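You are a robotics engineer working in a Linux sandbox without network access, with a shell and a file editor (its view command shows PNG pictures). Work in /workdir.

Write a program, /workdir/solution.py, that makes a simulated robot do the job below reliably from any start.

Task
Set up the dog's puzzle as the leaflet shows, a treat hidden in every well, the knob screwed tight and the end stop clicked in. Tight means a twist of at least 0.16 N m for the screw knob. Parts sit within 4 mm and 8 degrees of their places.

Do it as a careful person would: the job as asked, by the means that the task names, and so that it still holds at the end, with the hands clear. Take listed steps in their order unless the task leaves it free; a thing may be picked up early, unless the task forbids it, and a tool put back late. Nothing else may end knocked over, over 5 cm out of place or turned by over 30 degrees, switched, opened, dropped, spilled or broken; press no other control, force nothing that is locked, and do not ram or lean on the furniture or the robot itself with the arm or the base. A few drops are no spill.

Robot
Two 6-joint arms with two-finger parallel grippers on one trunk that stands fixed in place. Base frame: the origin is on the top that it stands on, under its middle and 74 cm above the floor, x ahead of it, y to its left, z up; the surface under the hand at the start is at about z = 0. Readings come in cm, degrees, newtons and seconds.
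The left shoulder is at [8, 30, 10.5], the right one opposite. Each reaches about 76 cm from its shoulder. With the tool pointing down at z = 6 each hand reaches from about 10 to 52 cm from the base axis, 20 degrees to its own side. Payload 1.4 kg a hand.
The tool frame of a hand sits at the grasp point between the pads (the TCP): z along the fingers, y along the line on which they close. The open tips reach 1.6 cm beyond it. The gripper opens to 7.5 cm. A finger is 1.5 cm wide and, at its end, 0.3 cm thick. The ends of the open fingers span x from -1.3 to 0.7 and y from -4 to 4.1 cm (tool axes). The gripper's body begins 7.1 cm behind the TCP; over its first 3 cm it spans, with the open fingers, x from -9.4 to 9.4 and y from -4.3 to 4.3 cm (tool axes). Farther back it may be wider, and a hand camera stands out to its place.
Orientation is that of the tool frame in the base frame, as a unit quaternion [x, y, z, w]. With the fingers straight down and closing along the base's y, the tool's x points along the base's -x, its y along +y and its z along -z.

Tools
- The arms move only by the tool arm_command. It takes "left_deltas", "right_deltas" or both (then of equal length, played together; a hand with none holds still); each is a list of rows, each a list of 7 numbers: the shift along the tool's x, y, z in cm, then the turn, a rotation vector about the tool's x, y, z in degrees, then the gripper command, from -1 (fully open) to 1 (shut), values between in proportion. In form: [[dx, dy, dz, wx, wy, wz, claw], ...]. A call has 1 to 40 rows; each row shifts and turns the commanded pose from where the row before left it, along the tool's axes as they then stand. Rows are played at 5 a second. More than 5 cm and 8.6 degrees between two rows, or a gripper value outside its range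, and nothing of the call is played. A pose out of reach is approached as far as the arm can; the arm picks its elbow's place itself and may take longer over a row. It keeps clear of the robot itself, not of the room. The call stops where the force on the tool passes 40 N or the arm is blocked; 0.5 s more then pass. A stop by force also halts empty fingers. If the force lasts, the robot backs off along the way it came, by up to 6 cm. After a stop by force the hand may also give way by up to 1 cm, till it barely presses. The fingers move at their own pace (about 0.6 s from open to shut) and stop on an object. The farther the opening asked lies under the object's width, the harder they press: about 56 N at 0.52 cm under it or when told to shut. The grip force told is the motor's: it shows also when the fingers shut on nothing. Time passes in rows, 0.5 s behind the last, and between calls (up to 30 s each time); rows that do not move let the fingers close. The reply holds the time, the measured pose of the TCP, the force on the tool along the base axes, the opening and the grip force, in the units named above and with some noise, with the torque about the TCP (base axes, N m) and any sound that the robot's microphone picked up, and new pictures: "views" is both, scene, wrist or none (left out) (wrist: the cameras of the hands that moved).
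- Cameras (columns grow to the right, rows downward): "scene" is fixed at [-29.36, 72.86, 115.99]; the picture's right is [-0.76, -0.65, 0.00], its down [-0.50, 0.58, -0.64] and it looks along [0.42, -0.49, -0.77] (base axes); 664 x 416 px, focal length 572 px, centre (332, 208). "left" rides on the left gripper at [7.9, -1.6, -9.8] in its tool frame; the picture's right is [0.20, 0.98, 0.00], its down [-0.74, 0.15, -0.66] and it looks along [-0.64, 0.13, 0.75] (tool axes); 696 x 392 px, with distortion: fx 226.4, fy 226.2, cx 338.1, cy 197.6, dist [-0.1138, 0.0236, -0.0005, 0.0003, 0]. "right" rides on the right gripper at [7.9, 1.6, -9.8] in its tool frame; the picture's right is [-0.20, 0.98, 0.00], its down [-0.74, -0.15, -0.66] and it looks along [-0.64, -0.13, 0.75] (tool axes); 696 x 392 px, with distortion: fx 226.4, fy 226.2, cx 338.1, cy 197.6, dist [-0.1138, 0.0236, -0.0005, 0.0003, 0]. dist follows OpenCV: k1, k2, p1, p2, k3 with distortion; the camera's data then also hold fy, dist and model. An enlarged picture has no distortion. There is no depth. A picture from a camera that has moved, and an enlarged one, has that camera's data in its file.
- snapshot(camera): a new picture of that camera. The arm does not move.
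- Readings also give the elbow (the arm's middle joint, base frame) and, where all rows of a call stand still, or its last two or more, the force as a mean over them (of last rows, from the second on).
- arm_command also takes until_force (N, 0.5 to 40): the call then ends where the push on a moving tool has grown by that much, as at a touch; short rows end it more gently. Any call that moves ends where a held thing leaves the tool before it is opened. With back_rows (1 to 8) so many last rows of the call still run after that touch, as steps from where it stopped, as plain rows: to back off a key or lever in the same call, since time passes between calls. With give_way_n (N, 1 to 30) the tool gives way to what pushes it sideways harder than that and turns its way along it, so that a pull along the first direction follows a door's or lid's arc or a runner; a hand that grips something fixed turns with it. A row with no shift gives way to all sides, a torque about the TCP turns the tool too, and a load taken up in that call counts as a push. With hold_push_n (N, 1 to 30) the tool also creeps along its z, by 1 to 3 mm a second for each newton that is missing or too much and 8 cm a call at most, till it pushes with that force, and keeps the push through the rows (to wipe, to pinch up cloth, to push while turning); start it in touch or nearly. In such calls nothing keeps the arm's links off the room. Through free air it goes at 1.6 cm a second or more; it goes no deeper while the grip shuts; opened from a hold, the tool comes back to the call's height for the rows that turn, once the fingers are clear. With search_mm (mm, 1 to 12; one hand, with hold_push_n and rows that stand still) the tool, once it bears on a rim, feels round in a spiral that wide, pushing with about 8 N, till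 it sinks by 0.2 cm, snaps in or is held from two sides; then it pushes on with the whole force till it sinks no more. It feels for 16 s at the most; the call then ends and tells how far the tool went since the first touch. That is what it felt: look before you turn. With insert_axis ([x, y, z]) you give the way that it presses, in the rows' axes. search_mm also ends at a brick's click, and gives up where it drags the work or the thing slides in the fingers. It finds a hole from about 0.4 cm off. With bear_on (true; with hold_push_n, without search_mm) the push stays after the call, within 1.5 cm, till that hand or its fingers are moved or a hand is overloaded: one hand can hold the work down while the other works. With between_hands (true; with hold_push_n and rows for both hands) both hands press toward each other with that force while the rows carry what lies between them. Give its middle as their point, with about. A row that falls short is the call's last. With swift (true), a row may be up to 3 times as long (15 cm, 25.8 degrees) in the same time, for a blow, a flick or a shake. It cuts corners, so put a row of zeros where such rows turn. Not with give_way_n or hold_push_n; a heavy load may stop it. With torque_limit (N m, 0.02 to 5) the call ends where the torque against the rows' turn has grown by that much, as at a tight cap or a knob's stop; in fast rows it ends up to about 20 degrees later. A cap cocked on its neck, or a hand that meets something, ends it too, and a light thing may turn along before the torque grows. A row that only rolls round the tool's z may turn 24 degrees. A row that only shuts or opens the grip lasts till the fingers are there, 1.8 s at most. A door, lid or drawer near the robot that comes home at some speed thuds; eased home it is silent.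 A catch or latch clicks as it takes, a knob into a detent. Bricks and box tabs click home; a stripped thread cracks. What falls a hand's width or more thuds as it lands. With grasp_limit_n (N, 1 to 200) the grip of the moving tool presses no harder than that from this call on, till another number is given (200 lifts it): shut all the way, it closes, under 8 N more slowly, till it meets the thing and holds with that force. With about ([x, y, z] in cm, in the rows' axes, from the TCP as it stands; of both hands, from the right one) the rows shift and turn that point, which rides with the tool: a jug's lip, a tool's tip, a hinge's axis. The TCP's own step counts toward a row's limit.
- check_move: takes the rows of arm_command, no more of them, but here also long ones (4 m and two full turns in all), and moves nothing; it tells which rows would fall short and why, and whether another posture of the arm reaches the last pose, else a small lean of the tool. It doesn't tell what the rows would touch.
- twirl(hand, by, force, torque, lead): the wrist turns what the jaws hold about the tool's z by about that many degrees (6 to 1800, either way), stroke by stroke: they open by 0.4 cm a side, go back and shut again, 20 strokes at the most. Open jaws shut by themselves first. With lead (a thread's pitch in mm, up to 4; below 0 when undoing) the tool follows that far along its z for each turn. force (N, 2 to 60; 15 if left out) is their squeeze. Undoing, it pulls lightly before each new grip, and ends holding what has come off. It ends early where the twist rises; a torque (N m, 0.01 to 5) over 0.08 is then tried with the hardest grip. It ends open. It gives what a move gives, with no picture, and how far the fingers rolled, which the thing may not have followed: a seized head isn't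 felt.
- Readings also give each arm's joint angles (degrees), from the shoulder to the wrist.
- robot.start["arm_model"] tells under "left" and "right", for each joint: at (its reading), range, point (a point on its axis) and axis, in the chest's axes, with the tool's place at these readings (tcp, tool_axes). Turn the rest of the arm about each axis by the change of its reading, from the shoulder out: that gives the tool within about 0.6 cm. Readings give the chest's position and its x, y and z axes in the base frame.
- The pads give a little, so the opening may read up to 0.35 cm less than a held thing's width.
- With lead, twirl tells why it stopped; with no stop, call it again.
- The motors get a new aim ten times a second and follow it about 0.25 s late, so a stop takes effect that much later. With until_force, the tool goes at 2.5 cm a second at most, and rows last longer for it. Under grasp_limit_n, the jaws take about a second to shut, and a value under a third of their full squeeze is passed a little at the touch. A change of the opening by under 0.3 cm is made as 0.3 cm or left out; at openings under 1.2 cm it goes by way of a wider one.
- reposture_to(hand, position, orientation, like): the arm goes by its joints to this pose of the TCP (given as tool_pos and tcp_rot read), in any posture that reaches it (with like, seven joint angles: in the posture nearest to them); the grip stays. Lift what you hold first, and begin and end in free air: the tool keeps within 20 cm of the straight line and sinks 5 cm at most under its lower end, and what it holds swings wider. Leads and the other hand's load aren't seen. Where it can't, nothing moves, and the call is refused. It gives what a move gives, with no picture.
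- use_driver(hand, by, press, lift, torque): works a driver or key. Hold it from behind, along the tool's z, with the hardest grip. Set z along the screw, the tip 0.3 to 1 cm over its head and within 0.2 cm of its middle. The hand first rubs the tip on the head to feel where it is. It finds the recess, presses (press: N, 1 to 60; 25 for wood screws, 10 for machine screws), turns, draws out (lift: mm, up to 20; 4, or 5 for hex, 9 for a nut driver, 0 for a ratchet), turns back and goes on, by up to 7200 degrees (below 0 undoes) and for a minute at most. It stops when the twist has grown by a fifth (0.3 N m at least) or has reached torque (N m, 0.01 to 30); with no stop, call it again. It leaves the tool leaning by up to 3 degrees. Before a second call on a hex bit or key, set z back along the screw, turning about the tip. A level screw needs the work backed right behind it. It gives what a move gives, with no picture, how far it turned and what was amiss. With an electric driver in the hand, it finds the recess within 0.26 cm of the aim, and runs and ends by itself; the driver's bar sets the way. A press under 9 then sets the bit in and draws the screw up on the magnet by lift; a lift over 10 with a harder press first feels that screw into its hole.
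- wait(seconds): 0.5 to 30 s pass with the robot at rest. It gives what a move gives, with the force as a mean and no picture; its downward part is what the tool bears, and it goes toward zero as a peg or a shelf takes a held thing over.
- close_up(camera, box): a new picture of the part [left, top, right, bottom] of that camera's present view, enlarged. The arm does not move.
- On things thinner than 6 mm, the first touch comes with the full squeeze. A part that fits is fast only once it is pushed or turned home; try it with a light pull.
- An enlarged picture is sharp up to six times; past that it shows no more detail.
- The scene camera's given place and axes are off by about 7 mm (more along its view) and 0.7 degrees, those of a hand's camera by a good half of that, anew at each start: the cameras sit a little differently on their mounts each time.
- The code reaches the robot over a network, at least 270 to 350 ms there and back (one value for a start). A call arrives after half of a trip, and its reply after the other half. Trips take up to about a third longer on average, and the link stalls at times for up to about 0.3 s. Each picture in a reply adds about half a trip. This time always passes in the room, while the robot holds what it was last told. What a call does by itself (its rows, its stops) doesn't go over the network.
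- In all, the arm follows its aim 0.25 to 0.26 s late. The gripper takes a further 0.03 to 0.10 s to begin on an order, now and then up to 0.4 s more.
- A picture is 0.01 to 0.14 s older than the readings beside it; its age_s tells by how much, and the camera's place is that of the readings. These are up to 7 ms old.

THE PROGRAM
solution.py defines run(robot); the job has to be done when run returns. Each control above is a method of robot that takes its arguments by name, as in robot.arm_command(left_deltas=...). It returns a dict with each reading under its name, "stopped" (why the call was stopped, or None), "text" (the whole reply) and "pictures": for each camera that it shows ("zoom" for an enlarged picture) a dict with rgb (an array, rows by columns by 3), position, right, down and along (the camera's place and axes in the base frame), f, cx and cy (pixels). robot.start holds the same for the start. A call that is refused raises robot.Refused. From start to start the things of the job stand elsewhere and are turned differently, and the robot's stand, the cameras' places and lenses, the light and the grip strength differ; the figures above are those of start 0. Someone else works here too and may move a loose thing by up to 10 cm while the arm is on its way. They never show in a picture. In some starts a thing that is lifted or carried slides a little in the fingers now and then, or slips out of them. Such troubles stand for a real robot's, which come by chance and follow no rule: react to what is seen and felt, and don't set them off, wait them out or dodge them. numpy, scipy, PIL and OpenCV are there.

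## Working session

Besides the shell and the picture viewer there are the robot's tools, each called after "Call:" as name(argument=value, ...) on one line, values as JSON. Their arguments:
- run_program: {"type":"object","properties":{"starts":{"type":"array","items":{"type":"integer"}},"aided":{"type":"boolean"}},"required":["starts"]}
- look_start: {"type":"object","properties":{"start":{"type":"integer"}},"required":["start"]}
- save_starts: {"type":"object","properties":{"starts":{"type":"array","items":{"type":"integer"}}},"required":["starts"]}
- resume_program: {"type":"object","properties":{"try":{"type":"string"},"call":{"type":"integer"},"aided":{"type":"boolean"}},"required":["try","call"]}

Start 0 reads:
time: 0.0
left_tool_pos: [39.88, 29.5, 11.16]
left_tcp_rot: [-0.001, 1.0, -0.005, -0.005]
left_contact_force: [-0.1, -0.6, -0.6]
left_torque: [-0.03, -0.03, -0.01]
left_finger_gap: 7.51
left_grasp_force: 0.0
left_joint angles: [0.5, 25.4, 0.0, 76.6, 78.6, 89.4, 0.5]
left_elbow: [19.3, 29.9, 34.39]
right_tool_pos: [39.79, -29.54, 11.95]
right_tcp_rot: [0.002, 1.0, 0.003, -0.014]
right_contact_force: [0.8, 0.8, 0.6]
right_torque: [-0.01, -0.01, -0.03]
right_finger_gap: 7.51
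right_grasp_force: 0.1
right_joint angles: [0.5, 26.2, 0.0, 73.8, 81.6, 89.7, 0.7]
right_elbow: [19.68, -29.89, 34.2]
chest position: [-0.0, 0.01, 10.49]
chest axes: [[1.0, 0.0, 0.0], [0.0, 1.0, 0.0], [0.0, 0.0, 1.0]]
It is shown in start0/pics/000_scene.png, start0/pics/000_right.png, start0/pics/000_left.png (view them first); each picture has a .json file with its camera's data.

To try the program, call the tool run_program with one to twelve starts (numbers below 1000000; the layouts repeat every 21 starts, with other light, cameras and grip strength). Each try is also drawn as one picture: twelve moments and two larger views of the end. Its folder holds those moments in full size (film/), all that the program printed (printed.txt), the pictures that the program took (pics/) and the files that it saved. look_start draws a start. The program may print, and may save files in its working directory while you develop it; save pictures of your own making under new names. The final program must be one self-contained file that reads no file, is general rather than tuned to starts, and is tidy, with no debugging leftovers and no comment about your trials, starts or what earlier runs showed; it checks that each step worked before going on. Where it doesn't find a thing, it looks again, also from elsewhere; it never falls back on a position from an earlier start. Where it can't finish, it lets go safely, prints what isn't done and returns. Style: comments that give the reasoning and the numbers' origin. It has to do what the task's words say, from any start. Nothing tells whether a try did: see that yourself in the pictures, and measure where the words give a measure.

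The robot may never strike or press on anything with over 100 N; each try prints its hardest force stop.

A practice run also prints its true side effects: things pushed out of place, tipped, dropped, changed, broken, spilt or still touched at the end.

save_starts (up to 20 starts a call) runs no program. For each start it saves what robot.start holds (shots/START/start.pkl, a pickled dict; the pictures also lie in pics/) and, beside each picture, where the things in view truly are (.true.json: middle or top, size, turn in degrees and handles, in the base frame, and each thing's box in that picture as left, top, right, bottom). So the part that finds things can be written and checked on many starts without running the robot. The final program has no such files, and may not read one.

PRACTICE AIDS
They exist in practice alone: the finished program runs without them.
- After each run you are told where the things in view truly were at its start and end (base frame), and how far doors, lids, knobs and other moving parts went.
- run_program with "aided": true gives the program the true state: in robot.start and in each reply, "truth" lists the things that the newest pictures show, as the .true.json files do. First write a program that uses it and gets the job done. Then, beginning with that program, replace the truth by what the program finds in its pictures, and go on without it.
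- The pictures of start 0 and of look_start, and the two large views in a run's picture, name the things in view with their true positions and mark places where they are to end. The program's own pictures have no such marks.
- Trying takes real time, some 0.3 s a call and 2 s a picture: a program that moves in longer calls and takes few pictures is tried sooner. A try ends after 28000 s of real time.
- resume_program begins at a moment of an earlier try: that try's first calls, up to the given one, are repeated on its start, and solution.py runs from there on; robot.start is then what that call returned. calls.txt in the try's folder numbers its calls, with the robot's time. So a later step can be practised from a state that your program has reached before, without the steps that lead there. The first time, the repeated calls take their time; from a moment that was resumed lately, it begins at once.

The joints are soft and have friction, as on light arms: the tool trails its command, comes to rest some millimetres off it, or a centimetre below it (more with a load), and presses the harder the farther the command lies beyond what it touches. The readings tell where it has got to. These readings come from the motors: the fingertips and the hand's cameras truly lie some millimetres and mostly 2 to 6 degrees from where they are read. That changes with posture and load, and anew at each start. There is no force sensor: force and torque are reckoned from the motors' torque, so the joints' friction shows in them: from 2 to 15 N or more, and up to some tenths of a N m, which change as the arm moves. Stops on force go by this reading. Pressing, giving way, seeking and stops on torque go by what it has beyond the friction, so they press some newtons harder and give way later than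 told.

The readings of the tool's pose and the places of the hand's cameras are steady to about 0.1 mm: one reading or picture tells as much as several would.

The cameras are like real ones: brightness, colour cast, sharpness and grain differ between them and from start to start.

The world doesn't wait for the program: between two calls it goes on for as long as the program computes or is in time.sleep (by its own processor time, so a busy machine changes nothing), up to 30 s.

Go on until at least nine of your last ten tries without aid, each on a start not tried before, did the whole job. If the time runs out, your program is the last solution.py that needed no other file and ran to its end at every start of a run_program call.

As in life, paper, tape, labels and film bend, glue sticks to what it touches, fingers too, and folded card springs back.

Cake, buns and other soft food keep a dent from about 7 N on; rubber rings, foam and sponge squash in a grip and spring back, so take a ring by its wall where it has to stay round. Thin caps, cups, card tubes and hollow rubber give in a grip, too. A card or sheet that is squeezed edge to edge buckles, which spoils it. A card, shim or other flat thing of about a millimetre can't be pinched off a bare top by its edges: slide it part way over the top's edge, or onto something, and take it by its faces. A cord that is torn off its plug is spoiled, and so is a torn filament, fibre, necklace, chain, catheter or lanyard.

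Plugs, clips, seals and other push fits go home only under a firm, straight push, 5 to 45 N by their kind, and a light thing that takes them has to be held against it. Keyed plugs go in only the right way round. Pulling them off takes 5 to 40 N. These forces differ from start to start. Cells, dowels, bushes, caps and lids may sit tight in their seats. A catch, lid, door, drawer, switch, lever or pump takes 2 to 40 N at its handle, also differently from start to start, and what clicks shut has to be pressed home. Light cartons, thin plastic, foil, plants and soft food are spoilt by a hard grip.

```bash
cd /workdir; ls -laR . | head -50; cat start0/pics/*.json; python3 -c "import numpy, scipy, cv2, PIL; print(numpy.__version__, scipy.__version__, cv2.__version__, PIL.__version__)"; nproc; free -g
```

```text
.:
total 16
drwxr-xr-x  4 agent agent 4096 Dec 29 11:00 .
drwxr-xr-x 22 root  root  4096 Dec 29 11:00 ..
drwxr-xr-x  2 agent agent 4096 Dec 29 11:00 pics
drwxr-xr-x  3 agent agent 4096 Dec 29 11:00 start0

./pics:
total 8
drwxr-xr-x 2 agent agent 4096 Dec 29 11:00 .
drwxr-xr-x 4 agent agent 4096 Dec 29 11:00 ..

./start0:
total 12
drwxr-xr-x 3 agent agent 4096 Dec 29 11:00 .
drwxr-xr-x 4 agent agent 4096 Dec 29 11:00 ..
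drwxr-xr-x 2 agent agent 4096 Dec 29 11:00 pics

./start0/pics:
total 1180
drwxr-xr-x 2 agent agent   4096 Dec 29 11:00 .
drwxr-xr-x 3 agent agent   4096 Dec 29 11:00 ..
-rw-r--r-- 1 agent agent    274 Jan  1  1970 000_left.json
-rw-r--r-- 1 agent agent 297113 Jan  1  1970 000_left.png
-rw-r--r-- 1 agent agent    276 Jan  1  1970 000_right.json
-rw-r--r-- 1 agent agent 354919 Jan  1  1970 000_right.png
-rw-r--r-- 1 agent agent    195 Jan  1  1970 000_scene.json
-rw-r--r-- 1 agent agent 531727 Jan  1  1970 000_scene.png
{"position": [32.13, 27.92, 20.97], "right": [-0.2047, 0.9788, -0.0074], "down": [0.7453, 0.1608, 0.647], "along": [0.6345, 0.1269, -0.7625], "f": 226.4, "cx": 338.1, "cy": 197.6, "fy": 226.2, "dist": [-0.1138, 0.0236, -0.0005, 0.0003, 0], "model": "radial", "age_s": 0.032}{"position": [32.25, -27.89, 21.93], "right": [0.206, 0.9786, -0.0004], "down": [0.7561, -0.1588, 0.6349], "along": [0.6213, -0.1311, -0.7726], "f": 226.4, "cx": 338.1, "cy": 197.6, "fy": 226.2, "dist": [-0.1138, 0.0236, -0.0005, 0.0003, 0], "model": "radial", "age_s": 0.018}{"position": [-29.36, 72.86, 115.99], "right": [-0.761, -0.6488, 0.0], "down": [-0.497, 0.5829, -0.6429], "along": [0.4171, -0.4892, -0.766], "f": 571.5, "cx": 332.0, "cy": 208.0, "age_s": 0.071}2.3.5 1.16.1 4.12.0 12.3.0
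2
               total        used        free      shared  buff/cache   available
Mem:               3           0           3           0           0           3
Swap:              0           0           0
```

View /workdir/start0/pics/000_scene.png

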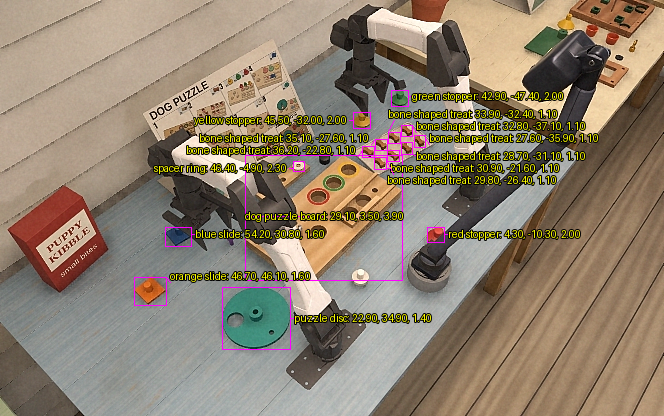

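View /workdir/start0/pics/000_right.png

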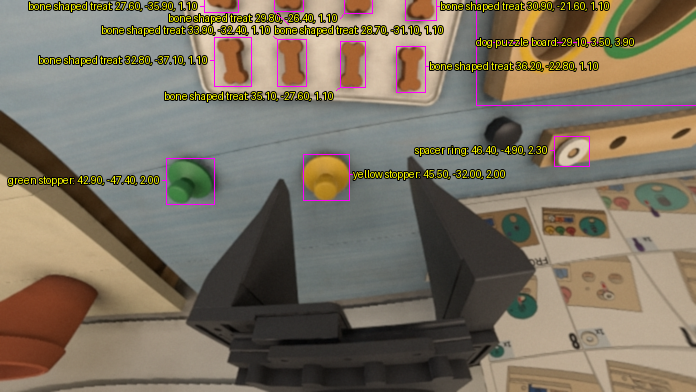

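View /workdir/start0/pics/000_left.png

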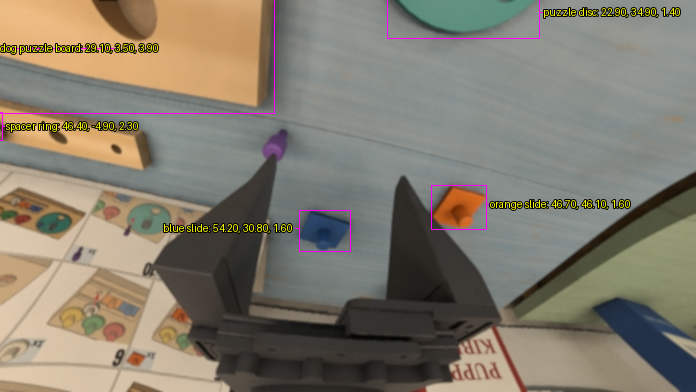

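```bash
cd /workdir; cat > solution.py <<'EOF'
import numpy as np
def run(robot):
    s = robot.start
    for k, v in s.items():
        if k != 'pictures':
            print(k, repr(v))
    for box in ([130,30,310,170],[140,60,230,150],[200,30,290,120],[170,90,260,180],[220,70,310,160],[240,140,410,290],[300,150,400,230],[250,200,350,280],[270,140,350,190],[210,280,300,355],[330,250,390,300],[350,80,440,170],[120,220,250,310]):
        r = robot.close_up(camera='scene', box=box)
        print(r['text'])
    r = robot.close_up(camera='right', box=[470,90,696,220])
    print(r['text'])
    print({k:(v if k!='rgb' else v.shape) for k,v in r['pictures']['zoom'].items()})
    r = robot.close_up(camera='left', box=[230,100,330,180])
EOF
```

```text
(no output)
```

Call:
run_program(starts=[0], aided=true)

```text
start 0: the program ran to its end; ended at 8 s after 15 calls; force stops 0; side effects: none; picture: runs/001_start0/film.png
truly, at the start (base frame, cm): dog puzzle board middle [29.1, 3.5, 3.9], turned -89.0 degrees; bone shaped treat middle [30.9, -21.6, 1.1], turned -15.0 degrees; bone shaped treat middle [29.8, -26.4, 1.1], turned -9.0 degrees; bone shaped treat middle [28.7, -31.1, 1.1], turned -17.0 degrees; bone shaped treat middle [27.6, -35.9, 1.1], turned -21.0 degrees; bone shaped treat middle [36.2, -22.8, 1.1], turned -5.0 degrees; bone shaped treat middle [35.1, -27.6, 1.1], turned -12.0 degrees; bone shaped treat middle [33.9, -32.4, 1.1], turned -11.0 degrees; bone shaped treat middle [32.8, -37.1, 1.1], turned -12.0 degrees; red stopper middle [4.3, -10.3, 2.0], turned 16.0 degrees; green stopper middle [42.9, -47.4, 2.0], turned -100.0 degrees; yellow stopper middle [45.5, -32.0, 2.0], turned -9.0 degrees; blue slide middle [54.2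, 30.8, 1.6], turned 80.0 degrees; orange slide middle [46.7, 46.1, 1.6], turned 177.0 degrees; spacer ring middle [46.4, -4.9, 2.3], turned -92.0 degrees; puzzle disc middle [22.9, 34.9, 1.4], turned 143.0 degrees
truly, at the end (base frame, cm): dog puzzle board middle [29.1, 3.5, 3.9], turned -89.0 degrees; bone shaped treat middle [30.9, -21.6, 1.1], turned -15.0 degrees; bone shaped treat middle [29.8, -26.4, 1.1], turned -9.0 degrees; bone shaped treat middle [28.7, -31.1, 1.1], turned -17.0 degrees; bone shaped treat middle [27.6, -35.9, 1.1], turned -21.0 degrees; bone shaped treat middle [36.2, -22.8, 1.1], turned -5.0 degrees; bone shaped treat middle [35.1, -27.6, 1.1], turned -12.0 degrees; bone shaped treat middle [33.9, -32.4, 1.1], turned -11.0 degrees; bone shaped treat middle [32.8, -37.1, 1.1], turned -12.0 degrees; red stopper middle [4.3, -10.3, 2.0], turned 16.0 degrees; green stopper middle [42.9, -47.4, 2.0], turned -100.0 degrees; yellow stopper middle [45.5, -32.0, 2.0], turned -9.0 degrees; blue slide middle [54.2, 30.8, 1.6], turned 80.0 degrees; orange slide middle [46.7, 46.1, 1.6], turned 177.0 degrees; spacer ring middle [46.4, -4.9, 2.3], turned -92.0 degrees; puzzle disc middle [22.9, 34.9, 1.4], turned 143.0 degrees
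e': [3.2, 3.0, 0.5], 'yaw': -92.0, 'tilt': 0, 'foot_top_z': [2.0, 2.5]}, {'name': 'puzzle disc', 'centre': [22.9, 34.9, 1.4], 'size': [15.2, 15.2, 2.8], 'yaw': 143.0, 'tilt': 0, 'foot_top_z': [0.0, 2.8]}]
arm_model {'left': {'at': [0.49, 25.37, 0.0, 76.63, 78.6, 89.44, 0.54], 'range': [[-148.0, 173.0], [-88.0, 118.0], [0.0, 0.0], [2.0, 175.0], [-88.0, 88.0], [2.0, 178.0], [-118.0, 118.0]], 'point': [[6.0, 30.0, -4.09], [8.0, 29.98, 0.0], [8.0, 29.98, 0.0], [19.31, 29.88, 23.86], [44.52, 29.67, 24.63], [48.39, 29.64, 17.19], [44.41, 29.64, 13.7]], 'axis': [[0.0, 0.0, -1.0], [0.0085, 1.0, 0.0], [0.0, 0.0, 0.0], [0.0085, 1.0, 0.0], [0.0085, 1.0, 0.0], [0.9999, -0.0085, -0.0106], [0.0107, 0.0097, 0.9999]], 'slides': [False, False, False, False, False, False, False], 'tcp': [39.87, 29.51, 0.65], 'tool_axes': [[-0.9999, -0.0009, 0.0107], [-0.001, 1.0, -0.0097], [-0.0107, -0.0097, -0.9999]]}, 'right': {'at': [0.51, 26.24, 0.0, 73.76, 81.57, 89.65, 0.74], 'range': [[-148.0, 173.0], [-88.0, 118.0], [0.0, 0.0], [2.0, 175.0], [-88.0, 88.0], [2.0, 178.0], [-118.0, 118.0]], 'point': [[6.0, -30.0, -4.09], [8.0, -29.98, 0.0], [8.0, -29.98, 0.0], [19.67, -29.87, 23.68], [44.84, -29.65, 25.34], [48.59, -29.62, 17.83], [44.54, -29.63, 14.41]], 'axis': [[0.0, 0.0, 1.0], [-0.009, 1.0, 0.0], [0.0, 0.0, 0.0], [-0.009, 1.0, 0.0], [-0.009, 1.0, 0.0], [-0.9996, -0.009, 0.0274], [-0.0275, 0.0058, -0.9996]], 'slides': [False, False, False, False, False, False, False], 'tcp': [39.78, -29.54, 1.44], 'tool_axes': [[-0.9996, 0.0039, 0.0275], [0.0041, 1.0, 0.0057], [-0.0275, 0.0058, -0.9996]]}}
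2.97 times; it has an f, cx and cy of its own
4.62 times; it has an f, cx and cy of its own
4.62 times; it has an f, cx and cy of its own
4.62 times; it has an f, cx and cy of its own
4.62 times; it has an f, cx and cy of its own
2.77 times; it has an f, cx and cy of its own
5.20 times; it has an f, cx and cy of its own
5.20 times; it has an f, cx and cy of its own
8.30 times; it has an f, cx and cy of its own
5.55 times; it has an f, cx and cy of its own
8.32 times; it has an f, cx and cy of its own
4.62 times; it has an f, cx and cy of its own
4.62 times; it has an f, cx and cy of its own
2.59 times; it has an f, cx and cy of its own
{'position': array([ 32.25, -27.86,  21.92]), 'right': array([ 2.054e-01,  9.787e-01, -2.000e-04]), 'down': array([ 0.7559, -0.1586,  0.6351]), 'along': array([ 0.6216, -0.1306, -0.7724]), 'f': 585.3, 'cx': -354.9, 'cy': 320.5, 'age_s': 0.045, 'rgb': (390, 696, 3)}
```

Call:
save_starts(starts=[0,1,2,3,4,5,6,7,8,9,10,11,12,13,14,15,16,17,18,19])

```text
shots/0: start.pkl, pics/000_scene.true.json, pics/000_right.true.json, pics/000_left.true.json
shots/1: start.pkl, pics/000_scene.true.json, pics/000_right.true.json, pics/000_left.true.json
shots/2: start.pkl, pics/000_scene.true.json, pics/000_right.true.json, pics/000_left.true.json
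shots/3: start.pkl, pics/000_scene.true.json, pics/000_right.true.json, pics/000_left.true.json
shots/4: start.pkl, pics/000_scene.true.json, pics/000_right.true.json, pics/000_left.true.json
shots/5: start.pkl, pics/000_scene.true.json, pics/000_right.true.json, pics/000_left.true.json
shots/6: start.pkl, pics/000_scene.true.json, pics/000_right.true.json, pics/000_left.true.json
shots/7: start.pkl, pics/000_scene.true.json, pics/000_right.true.json, pics/000_left.true.json
shots/8: start.pkl, pics/000_scene.true.json, pics/000_right.true.json, pics/000_left.true.json
shots/9: start.pkl, pics/000_scene.true.json, pics/000_right.true.json, pics/000_left.true.json
shots/10: start.pkl, pics/000_scene.true.json, pics/000_right.true.json, pics/000_left.true.json
shots/11: start.pkl, pics/000_scene.true.json, pics/000_right.true.json, pics/000_left.true.json
shots/12: start.pkl, pics/000_scene.true.json, pics/000_right.true.json, pics/000_left.true.json
shots/13: start.pkl, pics/000_scene.true.json, pics/000_right.true.json, pics/000_left.true.json
shots/14: start.pkl, pics/000_scene.true.json, pics/000_right.true.json, pics/000_left.true.json
shots/15: start.pkl, pics/000_scene.true.json, pics/000_right.true.json, pics/000_left.true.json
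shots/16: start.pkl, pics/000_scene.true.json, pics/000_right.true.json, pics/000_left.true.json
shots/17: start.pkl, pics/000_scene.true.json, pics/000_right.true.json, pics/000_left.true.json
shots/18: start.pkl, pics/000_scene.true.json, pics/000_right.true.json, pics/000_left.true.json
shots/19: start.pkl, pics/000_scene.true.json, pics/000_right.true.json, pics/000_left.true.json
```

```bash
cd /workdir; ls -R runs/001_start0 | head -80; cat runs/001_start0/printed.txt | cut -c1-6000; cat shots/0/pics/000_scene.true.json; ls -R shots/0
```

```text
runs/001_start0:
calls.txt
film
film.png
pics
printed.txt
solution.py

runs/001_start0/film:
00_0s.png
01_0s.png
02_0s.png
03_6s.png
04_6s.png
05_6s.png
06_6s.png
07_6s.png
08_6s.png
09_8s.png
10_8s.png
11_8s.png

runs/001_start0/pics:
000_left.json
000_left.png
000_right.json
000_right.png
000_scene.json
000_scene.png
001_zoom.json
001_zoom.png
002_zoom.json
002_zoom.png
003_zoom.json
003_zoom.png
004_zoom.json
004_zoom.png
005_zoom.json
005_zoom.png
006_zoom.json
006_zoom.png
007_zoom.json
007_zoom.png
008_zoom.json
008_zoom.png
009_zoom.json
009_zoom.png
010_zoom.json
010_zoom.png
011_zoom.json
011_zoom.png
013_zoom.json
013_zoom.png
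014_zoom.json
014_zoom.png
015_zoom.json
015_zoom.png
016_zoom.json
016_zoom.png
stopped None
text 'time: 0.0\nleft_tool_pos: [39.88, 29.5, 11.16]\nleft_tcp_rot: [-0.001, 1.0, -0.005, -0.005]\nleft_contact_force: [-0.1, -0.6, -0.6]\nleft_torque: [-0.03, -0.03, -0.01]\nleft_finger_gap: 7.51\nleft_grasp_force: 0.0\nleft_joint angles: [0.5, 25.4, 0.0, 76.6, 78.6, 89.4, 0.5]\nleft_elbow: [19.3, 29.9, 34.39]\nright_tool_pos: [39.79, -29.54, 11.95]\nright_tcp_rot: [0.002, 1.0, 0.003, -0.014]\nright_contact_force: [0.8, 0.8, 0.6]\nright_torque: [-0.01, -0.01, -0.03]\nright_finger_gap: 7.51\nright_grasp_force: 0.1\nright_joint angles: [0.5, 26.2, 0.0, 73.8, 81.6, 89.7, 0.7]\nright_elbow: [19.68, -29.89, 34.2]\nchest position: [-0.0, 0.01, 10.49]\nchest axes: [[1.0, 0.0, 0.0], [0.0, 1.0, 0.0], [0.0, 0.0, 1.0]]'
time 0.0
left_tool_pos [39.88, 29.5, 11.16]
left_tcp_rot [-0.001, 1.0, -0.005, -0.005]
left_contact_force [-0.1, -0.6, -0.6]
left_torque [-0.03, -0.03, -0.01]
left_finger_gap 7.51
left_grasp_force 0.0
left_joint angles [0.5, 25.4, 0.0, 76.6, 78.6, 89.4, 0.5]
left_elbow [19.3, 29.9, 34.39]
right_tool_pos [39.79, -29.54, 11.95]
right_tcp_rot [0.002, 1.0, 0.003, -0.014]
right_contact_force [0.8, 0.8, 0.6]
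right_torque [-0.01, -0.01, -0.03]
right_finger_gap 7.51
right_grasp_force 0.1
right_joint angles [0.5, 26.2, 0.0, 73.8, 81.6, 89.7, 0.7]
right_elbow [19.68, -29.89, 34.2]
chest position [-0.0, 0.01, 10.49]
chest axes [[1.0, 0.0, 0.0], [0.0, 1.0, 0.0], [0.0, 0.0, 1.0]]
truth [{'name': 'dog puzzle board', 'centre': [29.1, 3.5, 3.9], 'size': [38.0, 20.0, 7.9], 'yaw': -89.0, 'tilt': 0, 'foot_top_z': [0.0, 7.9]}, {'name': 'bone shaped treat', 'centre': [30.9, -21.6, 1.1], 'size': [3.4, 1.9, 1.4], 'yaw': -15.0, 'tilt': 0, 'foot_top_z': [0.4, 1.8]}, {'name': 'bone shaped treat', 'centre': [29.8, -26.4, 1.1], 'size': [3.4, 1.9, 1.4], 'yaw': -9.0, 'tilt': 0, 'foot_top_z': [0.4, 1.8]}, {'name': 'bone shaped treat', 'centre': [28.7, -31.1, 1.1], 'size': [3.4, 1.9, 1.4], 'yaw': -17.0, 'tilt': 0, 'foot_top_z': [0.4, 1.8]}, {'name': 'bone shaped treat', 'centre': [27.6, -35.9, 1.1], 'size': [3.4, 1.9, 1.4], 'yaw': -21.0, 'tilt': 0, 'foot_top_z': [0.4, 1.8]}, {'name': 'bone shaped treat', 'centre': [36.2, -22.8, 1.1], 'size': [3.4, 1.9, 1.4], 'yaw': -5.0, 'tilt': 0, 'foot_top_z': [0.4, 1.8]}, {'name': 'bone shaped treat', 'centre': [35.1, -27.6, 1.1], 'size': [3.4, 1.9, 1.4], 'yaw': -12.0, 'tilt': 0, 'foot_top_z': [0.4, 1.8]}, {'name': 'bone shaped treat', 'centre': [33.9, -32.4, 1.1], 'size': [3.4, 1.9, 1.4], 'yaw': -11.0, 'tilt': 0, 'foot_top_z': [0.4, 1.8]}, {'name': 'bone shaped treat', 'centre': [32.8, -37.1, 1.1], 'size': [3.4, 1.9, 1.4], 'yaw': -12.0, 'tilt': 0, 'foot_top_z': [0.4, 1.8]}, {'name': 'red stopper', 'centre': [4.3, -10.3, 2.0], 'size': [5.1, 5.1, 3.9], 'yaw': 16.0, 'tilt': 0, 'foot_top_z': [0.0, 3.9]}, {'name': 'green stopper', 'centre': [42.9, -47.4, 2.0], 'size': [5.1, 5.1, 3.9], 'yaw': -100.0, 'tilt': 0, 'foot_top_z': [0.0, 3.9]}, {'name': 'yellow stopper', 'centre':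 [45.5, -32.0, 2.0], 'size': [5.1, 5.1, 3.9], 'yaw': -9.0, 'tilt': 0, 'foot_top_z': [0.0, 3.9]}, {'name': 'blue slide', 'centre': [54.2, 30.8, 1.6], 'size': [5.4, 5.0, 3.2], 'yaw': 80.0, 'tilt': 0, 'foot_top_z': [0.0, 3.2]}, {'name': 'orange slide', 'centre': [46.7, 46.1, 1.6], 'size': [5.4, 5.0, 3.2], 'yaw': 177.0, 'tilt': 0, 'foot_top_z': [0.0, 3.2]}, {'name': 'spacer ring', 'centre': [46.4, -4.9, 2.3], 'size': [3.2, 3.0, 0.5], 'yaw': -92.0, 'tilt': 0, 'foot_top_z': [2.0, 2.5]}, {'name': 'puzzle disc', 'centre': [22.9, 34.9, 1.4], 'size': [15.2, 15.2, 2.8], 'yaw': 143.0, 'tilt': 0, 'foot_top_z': [0.0, 2.8]}]
arm_model {'left': {'at': [0.49, 25.37, 0.0, 76.63, 78.6, 89.44, 0.54], 'range': [[-148.0, 173.0], [-88.0, 118.0], [0.0, 0.0], [2.0, 175.0], [-88.0, 88.0], [2.0, 178.0], [-118.0, 118.0]], 'point': [[6.0, 30.0, -4.09], [8.0, 29.98, 0.0], [8.0, 29.98, 0.0], [19.31, 29.88, 23.86], [44.52, 29.67, 24.63], [48.39, 29.64, 17.19], [44.41, 29.64, 13.7]], 'axis': [[0.0, 0.0, -1.0], [0.0085, 1.0, 0.0], [0.0, 0.0, 0.0], [0.0085, 1.0, 0.0], [0.0085, 1.0, 0.0], [0.9999, -0.0085, -0.0106], [0.0107, 0.0097, 0.9999]], 'slides': [False, False, False, False, False, False, False], 'tcp': [39.87, 29.51, 0.65], 'tool_axes': [[-0.9999, -0.0009, 0.0107], [-0.001, 1.0, -0.0097], [-0.0107, -0.0097, -0.9999]]}, 'right': {'at': [0.51, 26.24, 0.0, 73.76, 81.57, 89.65, 0.74], 'range': [[-148.0, 173.0], [-88.0, 118.0], [0.0, 0.0], [2.0, 175.0], [-88.0, 88.0], [2.0, 178.0], [-118.0, 118.0]], 'point': [[6.0, -30.0, -4.09], [8.0, -29.98, 0.0], [8.0, -29.98, 0.0], [19.67, -29.87, 23.68], [44.84, -29.65, 25.34], [48.59, -29.62, 17.83], [44.54, -29.63, 14.41]], 'axis': [[0.0, 0.0, 1.0], [-0.009, 1.0, 0.0], [0.0, 0.0, 0.0], [-0.009, 1.0, 0.0], [-0.009, 1.0, 0.0], [-0.9996, -0.009, 0.0274], [-0.0275, 0.0058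, -0.9996]], 'slides': [False, False, False, False, False, False, False], 'tcp': [39.78, -29.54, 1.44], 'tool_axes': [[-0.9996, 0.0039, 0.0275], [0.0041, 1.0, 0.0057], [-0.0275, 0.0058, -0.9996]]}}
2.97 times; it has an f, cx and cy of its own
4.62 times; it has an f, cx and cy of its own
4.62 times; it has an f, cx and cy of its own
4.62 times; it has an f, cx and cy of its own
4.62 times; it has an f, cx and cy of its own
2.77 times; it has an f, cx and cy of its own
5.20 times; it has an f, cx and cy of its own
5.20 times; it has an f, cx and cy of its own
8.30 times; it has an f, cx and cy of its own
5.55 times; it has an f, cx and cy of its own
8.32 times; it has an f, cx and cy of its own
4.62 times; it has an f, cx and cy of its own
4.62 times; it has an f, cx and cy of its own
2.59 times; it has an f, cx and cy of its own
{'position': array([ 32.25, -27.86,  21.92]), 'right': array([ 2.054e-01,  9.787e-01, -2.000e-04]), 'down': array([ 0.7559, -0.1586,  0.6351]), 'along': array([ 0.6216, -0.1306, -0.7724]), 'f': 585.3, 'cx': -354.9, 'cy': 320.5, 'age_s': 0.045, 'rgb': (390, 696, 3)}
{"time_s": 0.0, "things": [{"name": "dog puzzle board", "centre": [29.1, 3.5, 3.9], "size": [38.0, 20.0, 7.9], "yaw": -89.0, "tilt": 0, "foot_top_z": [0.0, 7.9], "box": [245, 155, 402, 280]}, {"name": "bone shaped treat", "centre": [30.9, -21.6, 1.1], "size": [3.4, 1.9, 1.4], "yaw": -15.0, "tilt": 0, "foot_top_z": [0.4, 1.8], "box": [374, 157, 386, 169]}, {"name": "bone shaped treat", "centre": [29.8, -26.4, 1.1], "size": [3.4, 1.9, 1.4], "yaw": -9.0, "tilt": 0, "foot_top_z": [0.4, 1.8], "box": [387, 150, 399, 161]}, {"name": "bone shaped treat", "centre": [28.7, -31.1, 1.1], "size": [3.4, 1.9, 1.4], "yaw": -17.0, "tilt": 0, "foot_top_z": [0.4, 1.8], "box": [401, 142, 412, 154]}, {"name":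 "bone shaped treat", "centre": [27.6, -35.9, 1.1], "size": [3.4, 1.9, 1.4], "yaw": -21.0, "tilt": 0, "foot_top_z": [0.4, 1.8], "box": [414, 135, 425, 147]}, {"name": "bone shaped treat", "centre": [36.2, -22.8, 1.1], "size": [3.4, 1.9, 1.4], "yaw": -5.0, "tilt": 0, "foot_top_z": [0.4, 1.8], "box": [362, 146, 374, 157]}, {"name": "bone shaped treat", "centre": [35.1, -27.6, 1.1], "size": [3.4, 1.9, 1.4], "yaw": -12.0, "tilt": 0, "foot_top_z": [0.4, 1.8], "box": [375, 139, 387, 150]}, {"name": "bone shaped treat", "centre": [33.9, -32.4, 1.1], "size": [3.4, 1.9, 1.4], "yaw": -11.0, "tilt": 0, "foot_top_z": [0.4, 1.8], "box": [388, 132, 400, 143]}, {"name": "bone shaped treat", "centre": [32.8, -37.1, 1.1], "size": [3.4, 1.9, 1.4], "yaw": -12.0, "tilt": 0, "foot_top_z": [0.4, 1.8], "box": [401, 125, 412, 136]}, {"name": "red stopper", "centre": [4.3, -10.3, 2.0], "size": [5.1, 5.1, 3.9], "yaw": 16.0, "tilt": 0, "foot_top_z": [0.0, 3.9], "box": [427, 227, 444, 242]}, {"name": "green stopper", "centre": [42.9, -47.4, 2.0], "size": [5.1, 5.1, 3.9], "yaw": -100.0, "tilt": 0, "foot_top_z": [0.0, 3.9], "box": [391, 90, 408, 106]}, {"name": "yellow stopper", "centre": [45.5, -32.0, 2.0], "size": [5.1, 5.1, 3.9], "yaw": -9.0, "tilt": 0, "foot_top_z": [0.0, 3.9], "box": [353, 112, 370, 128]}, {"name": "blue slide", "centre": [54.2, 30.8, 1.6], "size": [5.4, 5.0, 3.2], "yaw": 80.0, "tilt": 0, "foot_top_z": [0.0, 3.2], "box": [165, 227, 191, 246]}, {"name": "orange slide", "centre": [46.7, 46.1, 1.6], "size": [5.4, 5.0, 3.2], "yaw": 177.0, "tilt": 0, "foot_top_z": [0.0, 3.2], "box": [134, 277, 166, 305]}, {"name": "spacer ring", "centre": [46.4, -4.9, 2.3], "size": [3.2, 3.0, 0.5], "yaw": -92.0, "tilt": 0, "foot_top_z": [2.0, 2.5], "box": [293, 161, 304, 171]}, {"name": "puzzle disc",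 "centre": [22.9, 34.9, 1.4], "size": [15.2, 15.2, 2.8], "yaw": 143.0, "tilt": 0, "foot_top_z": [0.0, 2.8], "box": [222, 287, 290, 349]}]}shots/0:
pics
start.pkl

shots/0/pics:
000_left.json
000_left.png
000_left.true.json
000_right.json
000_right.png
000_right.true.json
000_scene.json
000_scene.png
000_scene.true.json
```

View /workdir/runs/001_start0/film.png

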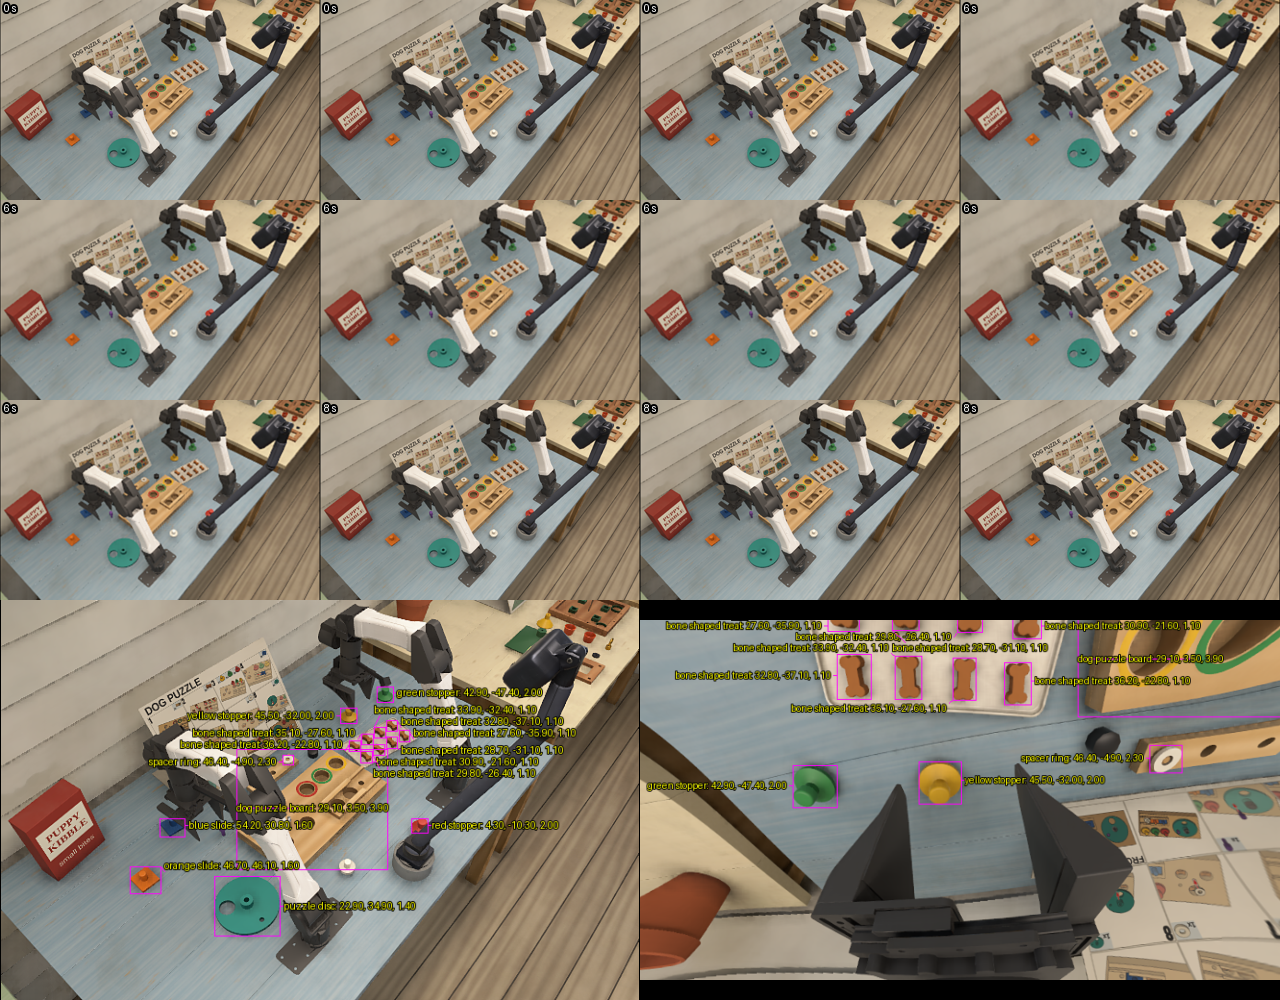

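```bash
cd /workdir; mkdir -p tools tmp; cat > tools/mont.py <<'EOF'
import sys
from PIL import Image, ImageDraw
def mont(files, out, cols=3, scale=1.0, label=True):
    ims=[Image.open(f).convert('RGB') for f in files]
    if scale!=1: ims=[i.resize((int(i.width*scale),int(i.height*scale)),Image.LANCZOS) for i in ims]
    w=max(i.width for i in ims);h=max(i.height for i in ims)
    rows=(len(ims)+cols-1)//cols
    M=Image.new('RGB',(w*cols,h*rows))
    for k,i in enumerate(ims):
        M.paste(i,((k%cols)*w,(k//cols)*h))
        if label:
            ImageDraw.Draw(M).text(((k%cols)*w+3,(k//cols)*h+3),'/'.join(files[k].split('/')[-3:]),fill=(255,255,0))
    M.save(out)
if __name__=='__main__':
    mont(sys.argv[4:],sys.argv[1],int(sys.argv[2]),float(sys.argv[3]))
EOF
python3 tools/mont.py tmp/a.png 3 1 runs/001_start0/pics/00[1-6]_zoom.png; python3 tools/mont.py tmp/b.png 3 1 runs/001_start0/pics/00[7-9]_zoom.png runs/001_start0/pics/01*_zoom.png
```

```text
(no output)
```

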